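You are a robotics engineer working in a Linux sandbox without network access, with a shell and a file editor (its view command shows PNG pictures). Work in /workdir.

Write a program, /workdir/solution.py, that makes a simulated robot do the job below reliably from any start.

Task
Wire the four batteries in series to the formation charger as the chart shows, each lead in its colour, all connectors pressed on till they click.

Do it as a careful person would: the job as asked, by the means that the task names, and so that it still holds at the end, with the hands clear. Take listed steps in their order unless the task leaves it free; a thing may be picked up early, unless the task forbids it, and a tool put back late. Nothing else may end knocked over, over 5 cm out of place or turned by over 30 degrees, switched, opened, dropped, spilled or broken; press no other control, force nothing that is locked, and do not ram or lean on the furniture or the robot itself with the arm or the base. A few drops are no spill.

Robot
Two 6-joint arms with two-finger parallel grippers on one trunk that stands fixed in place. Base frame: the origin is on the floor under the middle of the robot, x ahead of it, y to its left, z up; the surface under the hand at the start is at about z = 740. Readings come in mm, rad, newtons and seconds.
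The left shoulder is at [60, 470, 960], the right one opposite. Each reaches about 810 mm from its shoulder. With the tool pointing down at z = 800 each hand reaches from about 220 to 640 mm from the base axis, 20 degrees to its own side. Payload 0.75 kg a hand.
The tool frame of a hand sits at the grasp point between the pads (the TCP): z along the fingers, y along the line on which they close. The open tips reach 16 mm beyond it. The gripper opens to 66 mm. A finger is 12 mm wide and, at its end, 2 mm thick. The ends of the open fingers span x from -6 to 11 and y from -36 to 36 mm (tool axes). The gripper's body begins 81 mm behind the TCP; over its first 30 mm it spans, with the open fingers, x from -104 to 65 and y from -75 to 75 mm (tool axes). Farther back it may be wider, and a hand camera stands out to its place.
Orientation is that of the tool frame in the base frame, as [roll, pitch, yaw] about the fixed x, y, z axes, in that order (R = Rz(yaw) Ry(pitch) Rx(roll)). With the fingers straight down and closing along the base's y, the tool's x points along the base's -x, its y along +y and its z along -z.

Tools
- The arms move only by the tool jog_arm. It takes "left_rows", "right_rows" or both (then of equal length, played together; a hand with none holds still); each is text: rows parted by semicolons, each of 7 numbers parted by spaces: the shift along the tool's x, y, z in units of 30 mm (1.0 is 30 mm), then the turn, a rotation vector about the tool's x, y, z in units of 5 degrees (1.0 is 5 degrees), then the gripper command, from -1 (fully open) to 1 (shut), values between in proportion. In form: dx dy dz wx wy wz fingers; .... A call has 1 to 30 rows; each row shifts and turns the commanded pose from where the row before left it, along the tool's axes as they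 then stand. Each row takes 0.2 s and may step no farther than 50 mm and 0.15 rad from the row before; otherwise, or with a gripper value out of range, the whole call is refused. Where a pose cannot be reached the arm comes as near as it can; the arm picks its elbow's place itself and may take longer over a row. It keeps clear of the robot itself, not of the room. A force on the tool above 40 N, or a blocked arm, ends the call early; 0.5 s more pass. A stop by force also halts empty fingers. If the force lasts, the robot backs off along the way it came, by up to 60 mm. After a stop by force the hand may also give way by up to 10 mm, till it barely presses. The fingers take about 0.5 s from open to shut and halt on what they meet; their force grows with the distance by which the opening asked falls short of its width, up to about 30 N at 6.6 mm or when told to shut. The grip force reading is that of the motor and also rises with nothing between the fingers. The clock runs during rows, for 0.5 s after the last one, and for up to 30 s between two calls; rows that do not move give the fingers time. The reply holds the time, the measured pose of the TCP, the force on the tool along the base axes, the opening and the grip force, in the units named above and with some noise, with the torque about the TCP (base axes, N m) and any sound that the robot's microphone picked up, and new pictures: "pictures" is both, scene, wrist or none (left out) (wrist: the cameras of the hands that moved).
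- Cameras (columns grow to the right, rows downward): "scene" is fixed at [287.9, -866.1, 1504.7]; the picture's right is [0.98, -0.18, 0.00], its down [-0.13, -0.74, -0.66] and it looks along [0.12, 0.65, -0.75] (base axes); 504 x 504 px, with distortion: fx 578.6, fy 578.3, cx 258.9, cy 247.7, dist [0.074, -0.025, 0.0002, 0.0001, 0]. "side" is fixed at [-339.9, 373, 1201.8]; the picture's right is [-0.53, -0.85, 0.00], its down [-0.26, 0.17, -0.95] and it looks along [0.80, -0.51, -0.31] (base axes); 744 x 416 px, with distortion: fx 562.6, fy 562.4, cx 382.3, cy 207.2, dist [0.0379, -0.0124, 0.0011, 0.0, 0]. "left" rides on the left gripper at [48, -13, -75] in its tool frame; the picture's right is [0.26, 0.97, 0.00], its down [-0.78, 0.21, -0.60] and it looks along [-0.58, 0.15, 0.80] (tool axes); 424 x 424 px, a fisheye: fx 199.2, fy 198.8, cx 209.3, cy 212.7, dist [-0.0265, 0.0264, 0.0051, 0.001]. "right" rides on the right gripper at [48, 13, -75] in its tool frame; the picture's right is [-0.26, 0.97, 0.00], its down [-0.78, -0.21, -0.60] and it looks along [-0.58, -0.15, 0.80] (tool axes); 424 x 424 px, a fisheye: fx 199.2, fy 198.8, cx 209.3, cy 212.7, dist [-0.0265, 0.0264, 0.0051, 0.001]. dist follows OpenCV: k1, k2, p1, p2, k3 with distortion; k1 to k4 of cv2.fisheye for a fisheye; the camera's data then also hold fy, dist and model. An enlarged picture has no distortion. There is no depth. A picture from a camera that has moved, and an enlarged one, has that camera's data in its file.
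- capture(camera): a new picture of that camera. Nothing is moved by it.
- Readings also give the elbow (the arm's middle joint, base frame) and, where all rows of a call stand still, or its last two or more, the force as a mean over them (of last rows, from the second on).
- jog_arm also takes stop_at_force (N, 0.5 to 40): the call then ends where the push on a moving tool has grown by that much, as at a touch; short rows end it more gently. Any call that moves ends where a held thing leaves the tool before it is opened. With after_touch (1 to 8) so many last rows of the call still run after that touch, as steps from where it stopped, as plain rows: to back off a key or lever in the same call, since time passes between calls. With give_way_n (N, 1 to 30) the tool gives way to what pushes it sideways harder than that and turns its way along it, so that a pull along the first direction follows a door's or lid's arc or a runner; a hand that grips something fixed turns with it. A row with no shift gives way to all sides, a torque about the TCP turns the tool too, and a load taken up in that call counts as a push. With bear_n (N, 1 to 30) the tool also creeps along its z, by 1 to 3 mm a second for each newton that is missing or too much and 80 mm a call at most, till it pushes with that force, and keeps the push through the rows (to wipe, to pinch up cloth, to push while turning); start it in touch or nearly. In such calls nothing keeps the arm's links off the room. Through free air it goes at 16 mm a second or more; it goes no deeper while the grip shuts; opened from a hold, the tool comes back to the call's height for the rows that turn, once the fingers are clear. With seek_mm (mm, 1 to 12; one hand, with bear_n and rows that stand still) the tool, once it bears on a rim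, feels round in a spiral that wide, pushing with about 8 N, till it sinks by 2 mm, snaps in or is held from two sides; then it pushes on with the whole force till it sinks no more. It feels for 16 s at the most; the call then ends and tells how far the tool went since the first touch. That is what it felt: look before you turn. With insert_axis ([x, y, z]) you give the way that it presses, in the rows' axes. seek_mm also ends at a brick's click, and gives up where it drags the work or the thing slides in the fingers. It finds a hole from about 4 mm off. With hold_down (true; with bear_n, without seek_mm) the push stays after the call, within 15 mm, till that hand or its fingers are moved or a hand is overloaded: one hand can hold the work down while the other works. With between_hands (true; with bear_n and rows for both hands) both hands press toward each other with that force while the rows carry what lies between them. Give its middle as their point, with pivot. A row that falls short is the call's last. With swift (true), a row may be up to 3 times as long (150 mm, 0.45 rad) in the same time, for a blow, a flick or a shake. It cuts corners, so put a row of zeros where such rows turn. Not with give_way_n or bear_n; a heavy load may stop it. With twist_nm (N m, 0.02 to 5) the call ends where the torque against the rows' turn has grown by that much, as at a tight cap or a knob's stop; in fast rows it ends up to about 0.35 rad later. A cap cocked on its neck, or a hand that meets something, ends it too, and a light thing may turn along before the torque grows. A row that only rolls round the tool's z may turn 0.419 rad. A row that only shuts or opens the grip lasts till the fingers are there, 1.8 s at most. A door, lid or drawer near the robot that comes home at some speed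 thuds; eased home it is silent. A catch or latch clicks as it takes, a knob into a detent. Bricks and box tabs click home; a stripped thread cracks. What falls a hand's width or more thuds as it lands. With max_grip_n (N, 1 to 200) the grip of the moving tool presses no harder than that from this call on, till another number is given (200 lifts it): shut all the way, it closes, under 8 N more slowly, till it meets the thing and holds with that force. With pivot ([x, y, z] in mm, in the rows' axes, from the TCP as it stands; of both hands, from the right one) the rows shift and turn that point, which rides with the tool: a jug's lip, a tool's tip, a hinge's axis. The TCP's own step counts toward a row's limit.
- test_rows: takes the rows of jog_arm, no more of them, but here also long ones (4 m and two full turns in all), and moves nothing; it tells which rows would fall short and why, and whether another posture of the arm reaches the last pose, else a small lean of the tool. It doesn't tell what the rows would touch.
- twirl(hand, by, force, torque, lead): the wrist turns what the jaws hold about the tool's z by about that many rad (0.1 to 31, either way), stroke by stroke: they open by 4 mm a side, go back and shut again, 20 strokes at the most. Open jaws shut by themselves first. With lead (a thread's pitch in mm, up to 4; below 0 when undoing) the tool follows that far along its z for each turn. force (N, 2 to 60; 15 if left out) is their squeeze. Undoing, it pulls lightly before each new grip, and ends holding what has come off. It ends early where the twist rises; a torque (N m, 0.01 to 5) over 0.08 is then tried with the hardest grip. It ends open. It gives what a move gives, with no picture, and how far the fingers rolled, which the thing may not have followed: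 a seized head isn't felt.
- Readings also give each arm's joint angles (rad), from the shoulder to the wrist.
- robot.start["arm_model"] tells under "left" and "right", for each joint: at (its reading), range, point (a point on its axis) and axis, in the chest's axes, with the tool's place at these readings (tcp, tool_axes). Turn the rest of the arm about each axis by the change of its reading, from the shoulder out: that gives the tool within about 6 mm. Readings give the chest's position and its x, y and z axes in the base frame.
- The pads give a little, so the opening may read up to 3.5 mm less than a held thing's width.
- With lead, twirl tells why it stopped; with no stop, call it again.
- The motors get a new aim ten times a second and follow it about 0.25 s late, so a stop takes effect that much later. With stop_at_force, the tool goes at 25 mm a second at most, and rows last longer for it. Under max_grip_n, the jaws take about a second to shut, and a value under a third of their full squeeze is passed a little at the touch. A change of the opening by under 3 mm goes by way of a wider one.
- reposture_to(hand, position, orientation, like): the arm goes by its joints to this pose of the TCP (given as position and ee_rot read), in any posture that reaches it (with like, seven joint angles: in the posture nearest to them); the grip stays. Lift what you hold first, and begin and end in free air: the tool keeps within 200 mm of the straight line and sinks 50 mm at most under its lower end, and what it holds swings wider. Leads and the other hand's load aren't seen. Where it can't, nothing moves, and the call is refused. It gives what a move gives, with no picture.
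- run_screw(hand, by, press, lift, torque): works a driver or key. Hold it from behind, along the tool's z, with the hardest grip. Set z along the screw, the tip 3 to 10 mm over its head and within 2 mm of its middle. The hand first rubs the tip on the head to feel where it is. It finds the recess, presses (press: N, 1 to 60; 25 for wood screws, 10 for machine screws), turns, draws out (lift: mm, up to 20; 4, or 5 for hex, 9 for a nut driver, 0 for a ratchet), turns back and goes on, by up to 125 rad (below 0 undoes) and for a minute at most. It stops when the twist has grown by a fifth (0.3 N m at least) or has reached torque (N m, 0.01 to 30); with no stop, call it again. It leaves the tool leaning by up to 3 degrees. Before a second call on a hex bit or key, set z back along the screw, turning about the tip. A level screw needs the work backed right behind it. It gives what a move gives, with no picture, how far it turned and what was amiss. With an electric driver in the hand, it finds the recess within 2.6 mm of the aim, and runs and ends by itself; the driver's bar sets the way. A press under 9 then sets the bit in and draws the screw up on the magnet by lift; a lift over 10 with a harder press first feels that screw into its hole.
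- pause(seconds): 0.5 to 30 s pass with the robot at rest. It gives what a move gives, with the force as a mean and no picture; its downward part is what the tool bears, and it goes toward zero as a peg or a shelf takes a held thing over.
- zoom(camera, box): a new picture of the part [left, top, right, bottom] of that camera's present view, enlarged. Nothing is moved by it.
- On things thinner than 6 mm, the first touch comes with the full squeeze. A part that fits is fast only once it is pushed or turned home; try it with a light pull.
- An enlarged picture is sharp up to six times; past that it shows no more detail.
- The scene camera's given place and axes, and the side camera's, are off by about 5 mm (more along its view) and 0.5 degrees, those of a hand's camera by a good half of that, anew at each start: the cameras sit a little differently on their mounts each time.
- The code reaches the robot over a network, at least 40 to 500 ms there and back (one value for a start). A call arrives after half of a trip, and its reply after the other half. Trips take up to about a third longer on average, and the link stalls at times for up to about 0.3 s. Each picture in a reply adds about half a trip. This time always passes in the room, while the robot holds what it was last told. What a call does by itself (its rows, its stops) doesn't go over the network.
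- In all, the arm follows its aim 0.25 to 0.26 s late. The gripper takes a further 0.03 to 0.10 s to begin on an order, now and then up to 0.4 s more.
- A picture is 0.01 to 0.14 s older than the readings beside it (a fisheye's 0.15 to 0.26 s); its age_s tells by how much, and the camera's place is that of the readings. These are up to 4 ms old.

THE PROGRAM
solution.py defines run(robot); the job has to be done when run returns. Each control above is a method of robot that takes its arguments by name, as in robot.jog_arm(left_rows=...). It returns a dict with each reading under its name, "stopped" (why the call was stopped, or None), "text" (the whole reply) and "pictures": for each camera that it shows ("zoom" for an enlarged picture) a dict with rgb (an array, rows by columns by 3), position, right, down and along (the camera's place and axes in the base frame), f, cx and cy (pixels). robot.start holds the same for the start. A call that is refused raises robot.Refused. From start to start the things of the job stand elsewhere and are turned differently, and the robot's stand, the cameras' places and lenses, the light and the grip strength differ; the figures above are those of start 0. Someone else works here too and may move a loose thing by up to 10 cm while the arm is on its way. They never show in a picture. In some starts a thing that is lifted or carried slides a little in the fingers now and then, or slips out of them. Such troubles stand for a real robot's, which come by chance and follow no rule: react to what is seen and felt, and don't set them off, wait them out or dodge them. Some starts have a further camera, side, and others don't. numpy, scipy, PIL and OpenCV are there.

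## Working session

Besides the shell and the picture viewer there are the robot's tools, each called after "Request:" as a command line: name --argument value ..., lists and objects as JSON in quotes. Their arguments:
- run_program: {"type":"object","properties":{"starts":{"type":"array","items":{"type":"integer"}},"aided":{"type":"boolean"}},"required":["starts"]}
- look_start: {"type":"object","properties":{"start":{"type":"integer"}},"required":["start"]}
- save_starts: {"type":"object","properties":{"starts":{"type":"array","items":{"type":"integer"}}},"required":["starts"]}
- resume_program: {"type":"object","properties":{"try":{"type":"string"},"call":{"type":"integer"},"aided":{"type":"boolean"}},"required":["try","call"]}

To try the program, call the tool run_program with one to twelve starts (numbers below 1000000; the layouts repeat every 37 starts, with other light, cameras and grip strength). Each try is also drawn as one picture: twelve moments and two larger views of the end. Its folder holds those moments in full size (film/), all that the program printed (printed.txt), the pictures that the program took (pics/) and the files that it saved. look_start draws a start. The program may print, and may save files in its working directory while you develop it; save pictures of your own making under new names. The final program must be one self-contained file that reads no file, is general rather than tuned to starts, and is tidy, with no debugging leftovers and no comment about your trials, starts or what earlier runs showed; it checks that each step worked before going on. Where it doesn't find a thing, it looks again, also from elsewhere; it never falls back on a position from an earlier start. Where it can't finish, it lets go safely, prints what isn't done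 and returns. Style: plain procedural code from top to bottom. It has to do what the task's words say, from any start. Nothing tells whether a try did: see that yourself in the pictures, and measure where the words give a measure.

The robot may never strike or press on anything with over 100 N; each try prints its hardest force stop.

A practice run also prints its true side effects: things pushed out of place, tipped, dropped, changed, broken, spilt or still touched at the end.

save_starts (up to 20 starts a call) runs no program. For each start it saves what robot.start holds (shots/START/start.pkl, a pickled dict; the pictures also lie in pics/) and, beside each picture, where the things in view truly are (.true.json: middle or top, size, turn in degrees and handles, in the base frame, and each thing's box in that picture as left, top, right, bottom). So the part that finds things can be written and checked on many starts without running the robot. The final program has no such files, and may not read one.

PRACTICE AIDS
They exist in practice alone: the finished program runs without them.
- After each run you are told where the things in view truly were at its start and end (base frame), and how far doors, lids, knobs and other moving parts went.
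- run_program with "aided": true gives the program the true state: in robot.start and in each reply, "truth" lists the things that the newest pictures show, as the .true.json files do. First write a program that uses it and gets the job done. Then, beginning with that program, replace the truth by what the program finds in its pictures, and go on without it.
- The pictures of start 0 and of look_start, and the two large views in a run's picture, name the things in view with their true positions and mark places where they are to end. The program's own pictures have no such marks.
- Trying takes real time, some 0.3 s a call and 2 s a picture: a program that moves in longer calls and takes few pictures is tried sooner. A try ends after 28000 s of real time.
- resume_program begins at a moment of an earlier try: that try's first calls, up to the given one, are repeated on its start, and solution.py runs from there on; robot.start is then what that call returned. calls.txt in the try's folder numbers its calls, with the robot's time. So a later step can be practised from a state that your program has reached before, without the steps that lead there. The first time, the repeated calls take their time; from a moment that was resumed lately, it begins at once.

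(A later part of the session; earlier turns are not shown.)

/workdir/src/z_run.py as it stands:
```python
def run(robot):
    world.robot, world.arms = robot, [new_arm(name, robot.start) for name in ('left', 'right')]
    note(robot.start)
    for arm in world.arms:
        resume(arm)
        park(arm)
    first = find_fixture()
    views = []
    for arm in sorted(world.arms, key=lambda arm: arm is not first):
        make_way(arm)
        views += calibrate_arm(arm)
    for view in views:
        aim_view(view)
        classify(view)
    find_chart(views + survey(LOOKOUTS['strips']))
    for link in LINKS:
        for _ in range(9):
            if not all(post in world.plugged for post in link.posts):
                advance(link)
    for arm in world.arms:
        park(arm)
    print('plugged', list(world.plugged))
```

```bash
cd /workdir && cut -c1-260 runs/019_start4/log.txt
```

```text
l 9 lead [ -1. -15.   0.   0.   4.  -2.] max [0.82 0.2  1.88 0.   1.59 0.81] min [-0.   -0.36  1.48  0.    1.46 -0.  ] time: 4.3
r 7 lead [  5. -14.   0.  -2.  -6.   6.] max [ 0.75 -0.05  1.88  0.    1.68  0.75] min [-0.   -0.36  1.5  -0.    1.59 -0.  ] time: 6.7
r 8 lead [ -3.  -4. -17.  -3.  -4.  -2.] max [ 0.78  0.32  1.78 -0.01  1.56  0.49] min [ 0.12 -0.24  1.33 -0.05  1.38  0.07] time: 9.5
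r 4 lead [ -0. -12. -12.   3.  -5.  -4.] max [0.76 0.58 1.25 0.01 1.37 0.36] min [ 0.7   0.39  1.01 -0.03  1.31 -0.02] time: 11.7
r 24 lead [  1. -29.  -2.  -6.  -4.   4.] max [ 0.93  0.55  1.74 -0.03  1.28 -0.12] min [ 0.71  0.27  1.05 -0.8   0.69 -2.28] time: 17.7
r 9 lead [ -3.  -2. -24.   7.   7.   1.] max [ 0.9   0.54  1.68 -0.01  1.01 -2.14] min [ 0.69  0.31  1.23 -0.71  0.73 -2.27] time: 21.0
r 6 lead [ -2.  -1. -34.  -4.  13.  -7.] max [ 1.08  0.82  1.16 -0.14  1.55 -1.9 ] min [ 0.76  0.59  0.8  -0.75  1.1  -2.1 ] time: 23.5
r 41 lead [-5. -3. -5.  8. -3. -2.] max [1.08 0.72 1.39 0.73 1.55 1.77] min [ 0.36  0.36  0.8  -0.75  1.04 -1.9 ] time: 33.9
r 7 lead [  3.   4. -36.   3.  13.   4.] max [0.46 0.9  1.24 0.67 1.68 1.89] min [0.38 0.54 0.45 0.42 1.14 1.78] time: 37.0
r 7 lead [ -6. -45.  11.  -6. -11.  -2.] max [0.9  0.85 0.82 0.3  1.63 1.92] min [ 0.52  0.69  0.53 -0.34  1.44  1.89] time: 39.9
r 8 lead [  2. -25.  -6. -11.  -5.  17.] max [0.87 0.63 1.85 0.1  1.31 2.12] min [ 0.67  0.17  0.95 -0.28  0.39  1.94] time: 43.1
r 15 lead [ -8. -15.  -1.   0.   1. -10.] max [0.62 0.13 1.87 0.09 1.64 1.97] min [-0.   -0.35  1.86 -0.    0.48 -0.01] time: 47.5
l 12 lead [ -1. -13. -11.   4.   2.   3.] max [0.72 0.79 1.76 0.21 1.57 0.31] min [ 0.07 -0.24  0.68  0.02  1.31  0.03] time: 50.9
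l 28 lead [  3. -36.   1. -12.  -3.   3.] max [1.09 0.77 1.29 0.17 1.3  0.21] min [ 0.74  0.55  0.72 -0.79  0.91 -2.29] time: 58.2
l 5 lead [ -1.  -1. -29.  -5.  11.  -6.] max [ 1.17  0.89  1.15 -0.79  1.4  -2.14] min [ 1.11  0.63  0.66 -0.8   1.01 -2.26] time: 61.3
l 7 lead [ -0. -37.  -1.   2.  -7.   4.] max [ 1.12  0.85  0.67 -0.13  1.39 -1.99] min [ 0.84  0.76  0.66 -0.71  1.35 -2.11] time: 64.3
l 30 lead [ -1. -39.  -0.   8.  -2.  -1.] max [0.83 0.75 1.23 0.62 1.34 1.09] min [ 0.57  0.56  0.68 -0.1   0.96 -1.88] time: 72.7
l 6 lead [ -2.  -1. -16.  -1.  11.   9.] max [0.57 1.04 1.1  0.61 1.41 1.88] min [0.55 0.67 0.49 0.6  1.04 1.22] time: 75.8
l 5 lead [ -0. -49.   8.  -5.  -6.   3.] max [0.85 0.98 0.48 0.46 1.46 2.28] min [ 0.61  0.85  0.47 -0.1   1.42  1.96] time: 78.6
l 8 lead [ -1. -30.  -6.   4.  -5.  -1.] max [0.84 0.8  1.58 0.23 1.33 2.4 ] min [ 0.76  0.36  0.6  -0.05  0.48  2.29] time: 82.1
l 17 lead [  0. -19.   9.  -0.  -2.  -3.] max [0.72 0.32 1.89 0.21 1.63 2.26] min [ 0.02 -0.36  1.6  -0.07  0.55  0.01] time: 87.3
left [-1.2 -0.  -0.6  3.9 -2.  -0.5] [-2.3  1.3  2.2] [(15, 0.33), (23, 0.31), (24, 0.34), (15, 0.19), (13, 0.51), (16, 0.58), (24, 0.4), (18, 0.14)]
right [-0.3 -0.1  0.  -0.5 -2.2  0.9] [-1.4  1.6 -1. ] [(14, 0.35), (18, 0.53), (23, 0.19), (17, 0.25), (24, 0.29), (18, 0.21), (24, 0.33), (22, 0.36), (24, 0.25)]
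fixture [535.71 -53.96] -0.47 87.3
l 11 lead [ -4.   0. -18.   7.   5.   2.] max [0.48 0.93 1.75 0.15 1.77 1.55] min [ 0.06 -0.22  0.49 -0.05  1.64  0.15] time: 90.5
l 37 lead [ -1. -24.  -2.  -3.  -4.  -0.] max [0.78 0.89 1.98 0.1  1.72 1.42] min [ 0.49  0.21  0.56 -1.04  0.47 -2.15] time: 99.6
l 53 lead [ 12. -35.   4. -26.  -2.  44.] max [0.78 0.22 2.02 0.87 0.47 2.31] min [ 0.44  0.09  1.98 -1.04  0.37 -2.15] time: 112.0
l 41 lead [  8. -38.  17.   2.  -2.   8.] max [0.42 0.55 2.01 0.9  1.27 2.27] min [ 0.38  0.12  1.21  0.33  0.37 -2.14] time: 121.8
time: 121.8
left_position: [531.6, 217.9, 924.9]
left_ee_rot: [2.897, 0.223, 0.677]
left_ft_force: [-6.4, 2.4, -1.1]
left_mean force: [-6.59, 2.56, -1.04]
left_wrist_torque: [-0.1, -0.1, 0.03]
left_width: 66.0
left_finger_force: 0.1
left_joint angles: [0.375, 0.592, 0.0, 1.187, 0.326, 1.269, -2.145]
left_elbow: [261.8, 389.9, 1176.0]
right_position: [308.4, -469.6, 1074.8]
right_ee_rot: [-3.138, -0.028, -3.135]
right_ft_force: [0.7, -0.8, 0.2]
right_mean force: [0.35, -0.03, -0.18]
right_wrist_torque: [-0.02, -0.04, 0.01]
right_width: 66.0
right_finger_force: 0.2
right_joint angles: [0.003, -0.346, 0.0, 1.876, -0.003, 1.639, -0.003]
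right_elbow: [14.1, -469.9, 1262.0]
left joints allow a turn about the tool's z of: [0.873, -5.061]
chest position: [-0.1, -0.1, 960.0]
chest axes: [[1.0, 0.0, 0.0], [0.0, 1.0, 0.0], [0.0, 0.0, 1.0]]
[531.8, 217.8, 925.0] [2.897, 0.223, 0.677] [0.375, 0.592, 0.0, 1.185, 0.326, 1.269, -2.145] [261.8, 389.9, 1176.0] [  376.3   591.3  1186.5   326.5  1269.7 -2143.6]
[531.9, 217.8, 925.1] [2.897, 0.223, 0.675] [0.375, 0.593, 0.0, 1.185, 0.326, 1.269, -2.145] [261.8, 389.9, 1176.0] [  376.2   592.   1184.9   326.6  1271.2 -2145.4]
[532.0, 217.7, 925.1] [2.897, 0.223, 0.675] [0.377, 0.593, 0.0, 1.183, 0.326, 1.271, -2.145] [262.0, 389.9, 1175.0] [  376.3   592.5  1184.    326.5  1271.5 -2145.1]
[532.1, 217.7, 925.1] [2.897, 0.223, 0.675] [0.377, 0.593, 0.0, 1.183, 0.326, 1.271, -2.145] [262.0, 389.9, 1175.0] [  376.2   592.9  1183.4   326.5  1271.8 -2145.1]
[532.2, 217.9, 924.9] [2.897, 0.223, 0.675] [0.377, 0.593, 0.0, 1.183, 0.326, 1.271, -2.145] [262.0, 389.9, 1175.0] [  375.8   593.1  1183.7   326.6  1271.5 -2145.7]
```

```bash
cd /workdir && cat build.sh && wc -l src/*.py && cat src/a_base.py
```

```text
#!/bin/bash
# ./build.sh         -> dev build (core + run + dev hooks);  ./build.sh X.py -> core + run + dev + X.py ; ./build.sh final
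cd /workdir/src; cat [a-y]_*.py > ../core.py
if [ "$1" = final ]; then cat ../core.py z_run.py > ../solution.py; else cat ../core.py z_run.py dev.py ${1:-hooks.py} > ../solution.py; fi
python3 -m pyflakes ../solution.py 2>/dev/null | head; python3 -c "import ast;ast.parse(open('../solution.py').read())"
  339 src/a_base.py
  124 src/b_air.py
  112 src/b_cal.py
  349 src/c_see.py
  180 src/d_plan.py
   27 src/dev.py
  203 src/e_act.py
   16 src/exp.py
   86 src/f_job.py
   94 src/hooks.py
   22 src/z_run.py
 1552 total
"""Wires four batteries in series to the formation charger.

Each arm first calibrates itself on the batteries' yellow vent caps. Then the program looks for the
connectors, picks them up one by one, presses each on its post till it clicks and checks the result.
Lengths are in mm and angles in rad; a pose is a 4 x 4 matrix.
"""
from types import SimpleNamespace as Record

import cv2
import numpy as np
from scipy.optimize import least_squares
from scipy.spatial import cKDTree
from scipy.spatial.transform import Rotation

TABLE = 740.0

# The battery tray and the charger, in their own frame: its origin is on the floor under the tray's middle.
CAPS = np.array([(x, side * (31.3 + 19.5 * k), 830.1) for x in (-23, 23) for side in (-1, 1) for k in range(6)])
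POSTS = {'A+': (-62, 124), 'A-': (-62, 36), 'B+': (-62, -36), 'B-': (-62, -124), 'C+': (62, -124),
         'C-': (62, -36), 'D+': (62, 36), 'D-': (62, 124), 'charger+': (-62, 220), 'charger-': (62, 220)}
POST_TOP, POST_FOOT, SEAT = 843.0, 828.5, 830.0
LINKS = [Record(colour=colour, posts=posts, outward=np.radians(outward)) for colour, posts, outward in (
    ('black', ('C-', 'D+'), 0), ('black', ('A-', 'B+'), 180), ('black', ('B-', 'C+'), -90),
    ('blue', ('D-', 'charger-'), 0), ('red', ('charger+', 'A+'), 180))]
LOOKOUTS = {'right': [(-110, -170), (0, -200), (120, -170), (170, -340), (20, -370), (-120, -340)],
            'left': [(-115, 250), (-110, 410), (0, 335), (90, 420), (120, 250)],
            'strips': [(-120, -30), (-120, 130), (140, 130), (140, -30)]}
BLOCKS = [((-97, -162, TABLE), (97, 162, 777)), ((-84, -136, TABLE), (84, 136, 826)),
          ((-30, -150, TABLE), (30, 150, 831)), ((-98, 186, TABLE), (98, 314, 827))]
BENCH = (-188, -470), (420, 485)
NEIGHBOURS = [((-200, -900, 0), (500, -474, 775)), ((70, -900, 0), (500, -520, 870)), ((240, -1100, 0), (500, -595, 1010)),
              ((-200, 540, 0), (500, 900, 770)), ((-200, 600, 0), (500, 1000, 900))]

# A connector, in its own frame: z runs from the mouth to the top, x along the boot that holds the cable.
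RADIUS, HEIGHT, BOOT_LEVEL, BOOT_RADIUS, BOOT_END = 11.0, 33.0, 20.0, 3.6, 21.0
CABLE_ROOT, CABLE_LENGTH, CABLE_RADIUS = 18.0, 220.0, 2.3
COLOURS = ('black', 'red', 'blue')

# The arms
JOINT_LOW = np.array([-2.95, -1.70, 0.42, -2.95, 0.25, -2.95])
JOINT_HIGH = np.array([2.95, 1.21, 2.90, 2.95, 2.10, 2.95])
UPPER_ARM, FOREARM, HAND = np.array([60.0, 0.0, 300.0]), 300.0, 199.7
JOINT_SAG = np.array([0.0, -0.015, -0.007, 0.0, 0.0, 0.0])
JOINT_PLAY = np.array([0.003, 0.012, 0.007, 0.001, 0.002, 0.003])
JOINT_STIFFNESS = np.array([76e3, 275e3, 300e3, 50e3, 115e3, 30e3])
DOWN = np.diag([-1.0, 1.0, -1.0])
UP = np.array([0.0, 0.0, 1.0])
FULL_OPENING, PICK_OPENING = 66.0, 31.0
PINCH = np.array([2.9, 0.0, 13.0])
HEADINGS = np.radians(np.arange(0, 360, 7.5))
FINGER_DEPTHS = [0, 4, 9, 15, 22, 32, 43, 55, 68, 80]

world = Record(robot=None, reply=None, arms=[], fixture=None, matches=[], chart=None, chart_width=None, loose=[], plugged={},
               failed_grasps=[], set_down=[])


# ---------------------------------------------------------------- geometry

def unit(v):
    return v / (np.linalg.norm(v, axis=-1, keepdims=True) + 1e-12)


def norm(v):
    return np.linalg.norm(v, axis=-1)


def turn(axis, angle):
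    """Rotation matrices about the x, y or z axis (0, 1, 2)."""
    angle = np.asarray(angle, float)
    i, j = (axis + 1) % 3, (axis + 2) % 3
    R = np.zeros(angle.shape + (3, 3))
    R[..., axis, axis] = 1
    R[..., i, i] = R[..., j, j] = np.cos(angle)
    R[..., j, i] = np.sin(angle)
    R[..., i, j] = -np.sin(angle)
    return R


def pose(p=(0, 0, 0), R=np.eye(3)):
    p, R = np.asarray(p, float), np.asarray(R, float)
    T = np.zeros(np.broadcast_shapes(p.shape[:-1], R.shape[:-2]) + (4, 4))
    T[..., :3, :3], T[..., :3, 3], T[..., 3, 3] = R, p, 1
    return T


def inverse(T):
    R = np.swapaxes(T[..., :3, :3], -1, -2)
    return pose(-(R @ T[..., :3, 3:])[..., 0], R)


def nudge(x):
    """The pose that a shift and a rotation vector make."""
    return pose(x[:3], Rotation.from_rotvec(x[3:6]).as_matrix())


def place(T, points):
    """Points of T's frame, given in the outer frame."""
    points = np.asarray(points, float)
    if points.ndim == 1:
        return T[..., :3, :3] @ points + T[..., :3, 3]
    return points @ np.swapaxes(T[..., :3, :3], -1, -2) + T[..., None, :3, 3]


def shifted(T, shift):
    return pose(T[..., :3, 3] + shift, T[..., :3, :3])


def shifted_to(points, z):
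    return np.concatenate([points[..., :2], np.full(points.shape[:-1] + (1,), float(z))], -1)


def combinations(*values):
    return [v.ravel() for v in np.meshgrid(*values, indexing='ij')]


# ---------------------------------------------------------------- kinematics

def chain(arm, q):
    """The elbow's and the wrist's place and the tool's pose at these joint angles."""
    upper = turn(2, arm.side * q[..., 0]) @ turn(1, q[..., 1])
    fore = upper @ turn(1, q[..., 2])
    R = fore @ turn(2, arm.side * q[..., 3]) @ turn(1, q[..., 4]) @ turn(2, arm.side * q[..., 5])
    elbow = arm.shoulder + upper @ UPPER_ARM
    wrist = elbow + FOREARM * fore[..., 2]
    return elbow, wrist, pose(wrist + HAND * R[..., 2], R)


def forward(arm, q):
    return chain(arm, q)[2]


def solve(arm, T):
    """Joint angles for a tool pose; NaN where it is out of reach."""
    w = T[..., :3, 3] - HAND * T[..., :3, 2] - arm.shoulder
    upper, bend = norm(UPPER_ARM), np.arctan2(UPPER_ARM[0], UPPER_ARM[2])
    azimuth = np.arctan2(w[..., 1], w[..., 0])
    cosine = (norm(w) ** 2 - upper ** 2 - FOREARM ** 2) / (2 * upper * FOREARM)
    elbow = np.arccos(np.where(abs(cosine) <= 1, cosine, np.nan))
    lift = np.arctan2(norm(w[..., :2]), w[..., 2]) - np.arctan2(FOREARM * np.sin(elbow), upper + FOREARM * np.cos(elbow))
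    M = np.swapaxes(turn(2, azimuth) @ turn(1, lift + elbow), -1, -2) @ T[..., :3, :3]
    return np.stack([arm.side * azimuth, lift - bend, elbow + bend, arm.side * np.arctan2(M[..., 1, 2], M[..., 0, 2]),
                     np.arccos(np.clip(M[..., 2, 2], -1, 1)), arm.side * np.arctan2(M[..., 2, 1], -M[..., 2, 0])], -1)


def slack(arm, q):
    """How far the joints are from their limits; negative where a pose can't be taken."""
    read = q - arm.offset
    return np.nan_to_num(np.minimum(read - JOINT_LOW, JOINT_HIGH - read).min(-1), nan=-1.0)


def jacobian(arm, q):
    T, moved = forward(arm, q), forward(arm, q + 1e-5 * np.eye(6))
    spin = Rotation.from_matrix(moved[:, :3, :3] @ T[:3, :3].T).as_rotvec()
    return np.hstack([moved[:, :3, 3] - T[:3, 3], spin]).T / 1e-5


def new_arm(name, start):
    side = -1 if name == 'left' else 1
    right, along = unit(np.array([-0.256 * side, 0.9667, 0])), unit(np.array([-0.5768, -0.1527 * side, 0.8025]))
    down = unit(np.cross(along, right))
    mount = pose((48.2, 12.7 * side, -75), np.column_stack([np.cross(down, along), down, along]))
    shoulder = np.add(start['chest position'], start['arm_model'][name]['point'][1]).round()
    return Record(name=name, side=side, shoulder=shoulder, mount=mount, mount_error=np.zeros(6), offset=np.zeros(6),
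                  read=None, aim=None, way=np.zeros(6), sag=JOINT_SAG.copy(), play=JOINT_PLAY.copy(), opening=FULL_OPENING,
                  optics=None, parked=False, table_colour=np.array([157.0, 175.0, 152.0]))


def joints(arm):
    """The true joint angles."""
    return arm.read + arm.offset


def tool(arm):
    return forward(arm, joints(arm))


# ---------------------------------------------------------------- motion

def note(reply):
    """Takes in the readings of a reply."""
    world.reply = reply
    for arm in world.arms:
        R = Rotation.from_euler('xyz', reply[arm.name + '_ee_rot']).as_matrix()
        given = np.delete(reply[arm.name + '_joint angles'], 2)
        q = solve(arm, pose(reply[arm.name + '_position'], R))
        arm.read = q if np.all(abs(q - given) < 0.03) else given
    return reply


def resume(arm):
    """Sets the commanded pose anew, to where the arm stands."""
    reply = world.reply
    target = arm.read
    note(world.robot.reposture_to(hand=arm.name, position=reply[arm.name + '_position'], orientation=reply[arm.name + '_ee_rot'],
                                  like=reply[arm.name + '_joint angles']))
    arm.aim, arm.way = target, np.zeros(6)


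def send(arm, aims, rest=1, **options):
    """Jogs through these motor aims, one a row; tells whether all rows ran."""
    fingers, arm.parked = f'{1 - 2 * arm.opening / FULL_OPENING:.3f}', False
    rows, T = [], forward(arm, arm.aim)
    for aim in aims:
        step = inverse(T) @ forward(arm, aim)
        spin = Rotation.from_matrix(step[:3, :3]).as_rotvec()
        parts = int(max(norm(step[:3, 3]) / 48, norm(spin) / 0.145)) + 1
        for part in range(parts):
            shift = Rotation.from_rotvec(-spin * part / parts).apply(step[:3, 3]) / parts
            rows.append(' '.join(f'{v:.5f}' for v in [*shift / 30, *np.degrees(spin / parts) / 5]) + ' ' + fingers)
        T, arm.aim = T @ step, aim
    rows += ['0 0 0 0 0 0 ' + fingers] * rest
    for first in range(0, len(rows), 30):
        reply = note(world.robot.jog_arm(**{arm.name + '_rows': ';'.join(rows[first:first + 30])}, **options))
        if reply['stopped']:
            arm.aim, arm.way = arm.read, np.zeros(6)
            return False
    return True


def follow(arm, path, speed=35.0, rest=1, **options):
    """Moves along a path of true joint angles at `speed` mm a row, with the aim ahead by the joints' friction."""
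    path = np.vstack([joints(arm), path])
    T = forward(arm, path)
    spin = Rotation.from_matrix(np.swapaxes(T[:-1, :3, :3], 1, 2) @ T[1:, :3, :3]).magnitude()
    length = np.maximum(np.maximum(norm(np.diff(T[:, :3, 3], axis=0)) / speed, spin / 0.13), abs(np.diff(path, axis=0)).max(1) / 0.15)
    length = np.concatenate([[0], np.cumsum(length + 1e-9)])
    marks = np.linspace(0, length[-1], int(length[-1]) + 2)
    path = np.column_stack([np.interp(marks, length, column) for column in path.T])
    aims = []
    for step, q in zip(np.diff(path, axis=0), path[1:]):
        arm.way = np.where(abs(step) > 0.0005, np.sign(step), arm.way)
        aims.append(q - arm.offset + arm.sag + arm.way * arm.play)
    if not send(arm, aims, rest, **options):
        return False
    short = np.where(abs(step) > 0.0005, np.clip(path[-1] - joints(arm), -0.02, 0.02), 0)
    share = 0.15 if abs(path[-1] - path[0]).max() > 0.1 else 0.4
    arm.sag = arm.sag + (0.8 - share) * short
    arm.play = np.clip(arm.play + share * arm.way * short, 0.3 * JOINT_PLAY, 2.5 * JOINT_PLAY)
    return True


def straight(arm, goal, start=None):
    """The joint path on which the tool goes straight to the pose `goal`."""
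    start = tool(arm) if start is None else start
    spin = Rotation.from_matrix(start[:3, :3].T @ goal[:3, :3]).as_rotvec()
    part = np.linspace(0, 1, int(max(norm(goal[:3, 3] - start[:3, 3]) / 8, norm(spin) / 0.05)) + 2)[1:, None]
    return solve(arm, pose(start[:3, 3] + part * (goal[:3, 3] - start[:3, 3]), start[:3, :3] @ Rotation.from_rotvec(part * spin).as_matrix()))


def glide(arm, goal, speed=12.0, rest=1, **options):
    path = straight(arm, goal)
    if slack(arm, path).min() < -0.09 or abs(np.diff(np.vstack([joints(arm), path]), axis=0)).max() > 0.5:
        return False
    return follow(arm, path, speed, rest, **options)


def settle(arm, goal, tolerance=0.5):
    """Corrects what the friction has left of the way to `goal`."""
    for _ in range(5):
        now = tool(arm)
        if norm(now[:3, 3] - goal[:3, 3]) < tolerance and norm(now[:3, :3] - goal[:3, :3]).max() < 0.015:
            break
        glide(arm, goal)


def grip(arm, opening, rest=2):
    arm.opening = opening
    send(arm, [], rest)
    return world.reply[arm.name + '_width']


# ---------------------------------------------------------------- cameras

def picture_of(arm, picture):
    """A picture of the hand's camera, with the joint angles and the opening at which it was taken."""
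    axes = Rotation.from_matrix(np.column_stack([picture[k] for k in ('right', 'down', 'along')])).as_matrix()
    view = Record(arm=arm, rgb=np.asarray(picture['rgb']), read=arm.read, width=world.reply[arm.name + '_width'],
                  lens=inverse(forward(arm, arm.read) @ arm.mount) @ pose(picture['position'], axes),
                  focal=np.array([picture['f'], picture.get('fy', picture['f'])]), middle=np.array([picture['cx'], picture['cy']]) - 0.5,
                  fisheye=np.array(picture['dist']) if picture.get('model') == 'fisheye' else None)
    aim_view(view)
    return view


def aim_view(view):
    view.tool = forward(view.arm, view.read + view.arm.offset)
    view.pose = view.tool @ view.arm.mount @ nudge(view.arm.mount_error) @ view.lens


def capture(arm):
    view = picture_of(arm, world.robot.capture(camera=arm.name)['pictures'][arm.name])
    arm.optics = view
    return view


def close_up(arm, target, radius):
    """An enlarged picture of the ball of this radius round `target`."""
    local = place(inverse(tool(arm) @ arm.mount @ nudge(arm.mount_error)), target)
    size = np.array(arm.optics.rgb.shape[1::-1])
    half = np.clip(arm.optics.focal[0] * radius / norm(local), 36, 120)
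    middle = np.clip(pixels(arm.optics, local), half, size - half)
    box = [int(v) for v in (*(middle - half), *(middle + half))]
    return classify(picture_of(arm, world.robot.zoom(camera=arm.name, box=box)['pictures']['zoom']))


def bent(view, angle):
    k, square = view.fisheye, angle * angle
    return angle * (1 + square * (k[0] + square * (k[1] + square * (k[2] + square * k[3]))))


def pixels(view, local):
    """Where points given in the camera's axes lie in the picture."""
    if view.fisheye is None:
        return local[..., :2] / np.maximum(local[..., 2:], 1e-3) * view.focal + view.middle
    radius = norm(local[..., :2]) + 1e-9
    return local[..., :2] * (bent(view, np.arctan2(radius, local[..., 2])) / radius)[..., None] * view.focal + view.middle


def project(view, points):
    return pixels(view, (points - view.pose[:3, 3]) @ view.pose[:3, :3])


def rays(view, uv):
    """The directions, in the base frame, in which these pixels look."""
    xy = (np.asarray(uv, float) - view.middle) / view.focal
    if view.fisheye is None:
        local = unit(np.concatenate([xy, np.ones_like(xy[..., :1])], -1))
    else:
        angles = np.linspace(0, 1.6, 400)
        angle = np.interp(norm(xy), bent(view, angles), angles)[..., None]
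        local = np.concatenate([unit(xy) * np.sin(angle), np.cos(angle)], -1)
    return local @ view.pose[:3, :3].T


def on_level(view, uv, z):
    direction = rays(view, uv)
    return view.pose[:3, 3] + direction * ((z - view.pose[2, 3]) / np.minimum(direction[..., 2], -1e-3))[..., None]
```

```bash
cd /workdir && cat src/b_air.py src/b_cal.py
```

```text
# ---------------------------------------------------------------- keeping clear

def finger_points(opening, margin=0.0):
    """Points on the fingers' surfaces in the tool's frame, by finger, by depth behind the tip and round the section."""
    side, depth, across, outward = combinations([-1, 1], FINGER_DEPTHS, [0, 0.5, 1], [0, 1])
    back, front = -2.2 - 0.32 * depth - margin, 8 + 0.18 * depth + np.interp(depth, [55, 68], [0, 7]) + margin
    inner, outer = opening / 2 + 0.08 * depth - margin, opening / 2 + 2.3 + 0.38 * depth + margin
    return np.column_stack([back + across * (front - back), side * (inner + outward * (outer - inner)), 16 - depth + margin * (depth == 0)])


def body_balls(arm):
    """Balls (x, y, z, radius) that cover the gripper's rail, motor and cameras, in the tool's frame."""
    rail = [(x, y, -98, 18) for x in (-10, 10) for y in range(-60, 61, 20)]
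    roots = [(x, y, -72, 16) for x in (-10, 10) for y in (-40, -20, 20, 40)]
    big_camera = [(x, y, z, 23) for x, z in ((-108, -127), (-78, -146), (-50, -150)) for y in (-10, 10)]
    return np.array(rail + roots + big_camera + [(54, 14 * arm.side, -83, 15), (0, 0, -135, 42), (0, 0, -185, 50)], float)


def box_distance(points, low, high):
    out = np.maximum(np.subtract(low, points), np.subtract(points, high))
    return norm(np.maximum(out, 0)) + np.minimum(out.max(-1), 0)


def pillar_distance(points, x, y, radius, top):
    out = np.stack([np.hypot(points[..., 0] - x, points[..., 1] - y) - radius, points[..., 2] - top], -1)
    return norm(np.maximum(out, 0)) + np.minimum(out.max(-1), 0)


def rod_distance(points, a, b, radius):
    part = np.clip((points - a) @ (b - a) / max((b - a) @ (b - a), 1e-6), 0, 1)
    return norm(points - a - part[..., None] * (b - a)) - radius


def room_distance(points, spare=None, posts=True):
    """How far points are from all that stands fast; the post named `spare` doesn't count."""
    distances = [points[..., 2] - TABLE, box_distance(points, (-400, -900, 0), (195, 900, 838))]
    distances += [pillar_distance(points, *arm.shoulder[:2], 95, 1000) for arm in world.arms]
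    if world.fixture is not None:
        local = place(inverse(world.fixture), points)
        distances += [box_distance(local, low, high) for low, high in BLOCKS + NEIGHBOURS]
        for name, (x, y) in POSTS.items() if posts else ():
            distances.append(pillar_distance(local, x, y, 12.5, POST_FOOT + 0.5))
            if name != spare:
                distances.append(pillar_distance(local, x, y, *((14, POST_FOOT + 35) if name in world.plugged else (6, POST_TOP))))
    if world.chart is not None:
        local = place(inverse(world.chart), points)
        board = 0.94 * local[..., 0] - 0.34 * (local[..., 2] - TABLE)
        distances.append(np.maximum(box_distance(local, (0, -world.chart_width, 0), (210, world.chart_width, 1012)), -board))
    return np.min(distances, axis=0)


def loose_distance(points, spare=None):
    """How far points are from the connectors that lie about, but for `spare`."""
    distances = [np.full(points.shape[:-1], 500.0)]
    for other in world.loose:
        if other is not spare:
            distances += [rod_distance(points, *place(other.pose, [(0, 0, 7), (0, 0, 26)]), 13),
                          rod_distance(points, *place(other.pose, [(0, 0, 20), (18, 0, 20)]), 4)]
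    return np.min(distances, axis=0)


def body_clearance(arm, q, post=None, spare=None):
    """The least gap between the room and the gripper's body or the forearm."""
    elbow, wrist, T = chain(arm, q)
    balls = body_balls(arm)
    forearm = wrist[..., None, :] + np.linspace(0.15, 0.75, 4)[:, None] * (elbow - wrist)[..., None, :]
    points = np.concatenate([place(T, balls[:, :3]), forearm], -2)
    gaps = np.minimum(room_distance(points, post), loose_distance(points, spare))
    return (gaps - np.append(balls[:, 3], [42] * 4)).min(-1)


def finger_clearance(T, opening, post=None, spare=None):
    points = place(T, finger_points(opening))
    return np.minimum(room_distance(points, post), loose_distance(points, spare)).min(-1)


def clearance(arm, q):
    """The least gap between the room and the arm."""
    tips = place(forward(arm, q), finger_points(arm.opening)[1::6])
    return np.minimum(body_clearance(arm, q), np.minimum(room_distance(tips), loose_distance(tips)).min(-1) - 5)


def between(corners):
    """A joint path through these joint angles, in small steps."""
    return np.vstack([np.linspace(a, b, int(abs(b - a).max() / 0.04) + 2) for a, b in zip(corners, corners[1:])])


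def travel(arm, goal, room=45.0):
    """Takes the empty hand to these joint angles, as high over everything as needed."""
    start, best = joints(arm), None
    for lift in (0, 0.1, 0.2, 0.35, 0.5, 0.7):
        rise = np.array([0, -lift, 0, 0, 0, 0])
        path = between([start, np.maximum(start + rise, JOINT_LOW), np.maximum(goal + rise, JOINT_LOW), goal])
        gaps, tips = clearance(arm, path), forward(arm, path)[:, :3, 3]
        needed = np.minimum(room, np.minimum(gaps[0] + 0.3 * norm(tips - tips[0]), gaps[-1] + 0.3 * norm(tips - tips[-1])))
        lack = (needed - gaps).max()
        if best is None or lack < best[0] - 1:
            best = lack, path, gaps.min() - min(gaps[0], gaps[-1], 10)
        if lack < 3:
            break
    return best[2] > -3 and follow(arm, best[1], 45.0, rest=2)


def park(arm):
    arm.parked = arm.parked or travel(arm, solve(arm, pose(arm.shoulder + (260, 0, 110), DOWN)))


def make_way(arm):
    """Parks the other arm."""
    park(world.arms[arm is world.arms[0]])


def vantage_points(arm, target, distances, room=30.0):
    """Joint angles from which the hand's camera has `target` in free view, and the lines of sight."""
    heading, tilt, roll, distance = combinations(np.radians(np.arange(0, 360, 20)), np.radians([-40, -25, -12, 0, 15, 30, 45]),
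                                                 np.radians([-35, -18, 0, 18, 35]), distances)
    R = turn(2, heading) @ turn(1, -tilt) @ turn(0, roll) @ DOWN
    sight = R @ unit(np.array([-0.24, -0.08 * arm.side, 0.97]))
    q = solve(arm, pose(target - R @ arm.mount[:3, 3] - distance[:, None] * sight, R))
    good = (slack(arm, q) > 0.05) & (sight[:, 2] < -0.55) & (abs(q[:, 3]) < 1.3)
    good[good] = clearance(arm, q[good]) > room
    return q[good], sight[good]


# ---------------------------------------------------------------- calibration

def find_caps(view):
    """The middles of the yellow spots that are as large as a vent cap."""
    rgb = view.rgb.astype(np.float32)
    yellow = np.minimum(rgb[..., 0], rgb[..., 1]) - rgb[..., 2]
    peak = cv2.dilate(cv2.GaussianBlur(yellow, (0, 0), 0.8), np.ones((9, 9)))
    mask = (yellow > 0.15 * (rgb.max(2) + 10)) & (yellow > 25) & (yellow > 0.55 * peak)
    _, _, stats, uv = cv2.connectedComponentsWithStats(mask.astype(np.uint8), connectivity=4)
    uv, area = uv[1:], stats[1:, 4]
    steep = np.clip(-rays(view, uv)[:, 2], 0.01, 1)
    distance = (view.pose[2, 3] - CAPS[0, 2]) / steep
    expected = (133 * steep + 39 * np.sqrt(1 - steep ** 2)) * (view.focal[0] / distance) ** 2
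    return uv[(steep > 0.4) & (area > 6) & (area > 0.55 * expected) & (area < 1.9 * expected)]


def match_caps(view, reach):
    """Pairs the yellow spots with the pattern of caps, within `reach` of where it is expected."""
    uv = find_caps(view)
    if len(uv) < 12:
        return None
    frame = pose() if world.fixture is None else world.fixture
    spots = place(inverse(frame), on_level(view, uv, CAPS[0, 2]))[:, :2]
    tree = cKDTree(spots)
    scale, angle, spot, cap = combinations(np.linspace(0.88, 1.12, 5), np.radians(np.arange(-24, 25, 3)), np.arange(len(uv)), [0, 6, 12, 18])
    R = turn(2, angle)[:, :2, :2] * scale[:, None, None]
    guesses = (CAPS[None, :, :2] - CAPS[cap, None, :2]) @ np.swapaxes(R, 1, 2) + spots[spot, None]
    guesses = guesses[norm(guesses.mean(1)) < reach]
    if not len(guesses):
        return None
    distance, nearest = tree.query(guesses)
    best = None
    for k in np.argsort(-np.clip(1 - (distance / 7) ** 2, 0, 1).sum(1))[:40:4]:
        good, partner, x = distance[k] < 7, nearest[k], np.zeros(6)
        caps = place(frame, np.column_stack([CAPS[:, :2] + guesses[k].mean(0), CAPS[:, 2]]))
        middle = caps.mean(0)
        for tolerance in (5, 3, 2):
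            if good.sum() < 8:
                break
            x = least_squares(lambda x: np.append(project(view, middle + place(nudge(x), caps[good] - middle)) - uv[partner[good]],
                                                  x / (100, 100, 50, 0.3, 0.3, 1)), x, loss='soft_l1').x
            moved = middle + place(nudge(x), caps - middle)
            miss, partner = cKDTree(rays(view, uv)).query(unit(moved - view.pose[:3, 3]))
            good = miss * norm(moved - view.pose[:3, 3]) < tolerance
        else:
            if best is None or good.sum() > len(best.caps):
                best = Record(view=view, caps=CAPS[good], uv=uv[partner[good]], middle=moved.mean(0), weight=1.0)
    return best if best is not None and len(best.caps) >= 12 else None


def calibrate():
    """Fits the joints' offsets, the cameras' mounts and the tray's place to all marks seen so far."""
    spread = np.concatenate([np.tile([0.04] * 6 + [2.0, 2.0, 3.0] + [0.005] * 3, 2), [300, 300, 0.02]])
    prior = np.concatenate([np.zeros(24), world.matches[0].middle[:2], [0]])

    def misses(x):
        for arm, part in zip(world.arms, (x[:12], x[12:24])):
            arm.offset, arm.mount_error = part[:6].copy(), part[6:].copy()
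        world.fixture = pose((x[24], x[25], 0), turn(2, x[26]))
        for match in world.matches:
            aim_view(match.view)
            match.miss = project(match.view, place(world.fixture, match.caps)) - match.uv
        return np.concatenate([match.weight * match.miss.ravel() / 0.4 for match in world.matches] + [(x - prior) / spread])

    misses(least_squares(misses, prior, x_scale=spread, loss='soft_l1').x)
    errors = [np.median(norm(match.miss)) for match in world.matches]
    if len(errors) > 4 and max(errors) > 1 + 2 * np.median(errors):
        del world.matches[np.argmax(errors)]
        calibrate()


def sight_fixture(arm, reach):
    """Takes a picture and, if it shows the caps, improves the calibration with it."""
    view = capture(arm)
    match = match_caps(view, reach)
    if match is not None:
        world.matches.append(match)
        calibrate()
    return view, match is not None


def find_fixture():
    """Looks over the table from several places till the caps are found."""
    left, right = world.arms
    for arm, x, y, heading in ((right, 400, -150, 0.3), (left, 400, 60, -0.3), (right, 450, -280, 0.3), (right, 350, -50, 0.5),
                               (left, 450, 200, -0.3), (right, 480, -120, 0.6), (left, 450, -20, -0.7)):
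        travel(arm, solve(arm, pose((x, y, 1000), turn(2, heading) @ turn(1, -0.1) @ DOWN)))
        if sight_fixture(arm, 2000)[1]:
            world.chart, world.chart_width = world.fixture @ pose((150, 0, 0)), 400.0
            return arm
        park(arm)
    return None


def calibrate_arm(arm):
    """Views the caps in postures that differ as much as they can."""
    q, sight = vantage_points(arm, place(world.fixture, (0, -25 * arm.side, CAPS[0, 2])), [190, 240], room=55)
    good = (sight[:, 2] < max(-0.85, np.percentile(sight[:, 2], 40))) & (abs(q[:, 5]) < 2.4)
    q, sight = q[good], sight[good]
    scaled = q * (3, 2, 2, 1, 1.5, 0.6)
    chosen = [np.argmin(sight[:, 2] + 0.3 * abs(q[:, 3]) + 0.3 * abs(q[:, 5]))]
    while len(chosen) < 14:
        chosen.append(norm(scaled[:, None] - scaled[chosen]).min(1).argmax())
    views, found = [], 0
    for k in chosen[:1] + sorted(chosen[1:8], key=lambda k: q[k, 5]) + chosen[8:]:
        if found < 8 and travel(arm, q[k], 60):
            view, seen = sight_fixture(arm, 70 if found < 3 else 25)
            views.append(view)
            found += seen
    return views if found >= 4 else None
```

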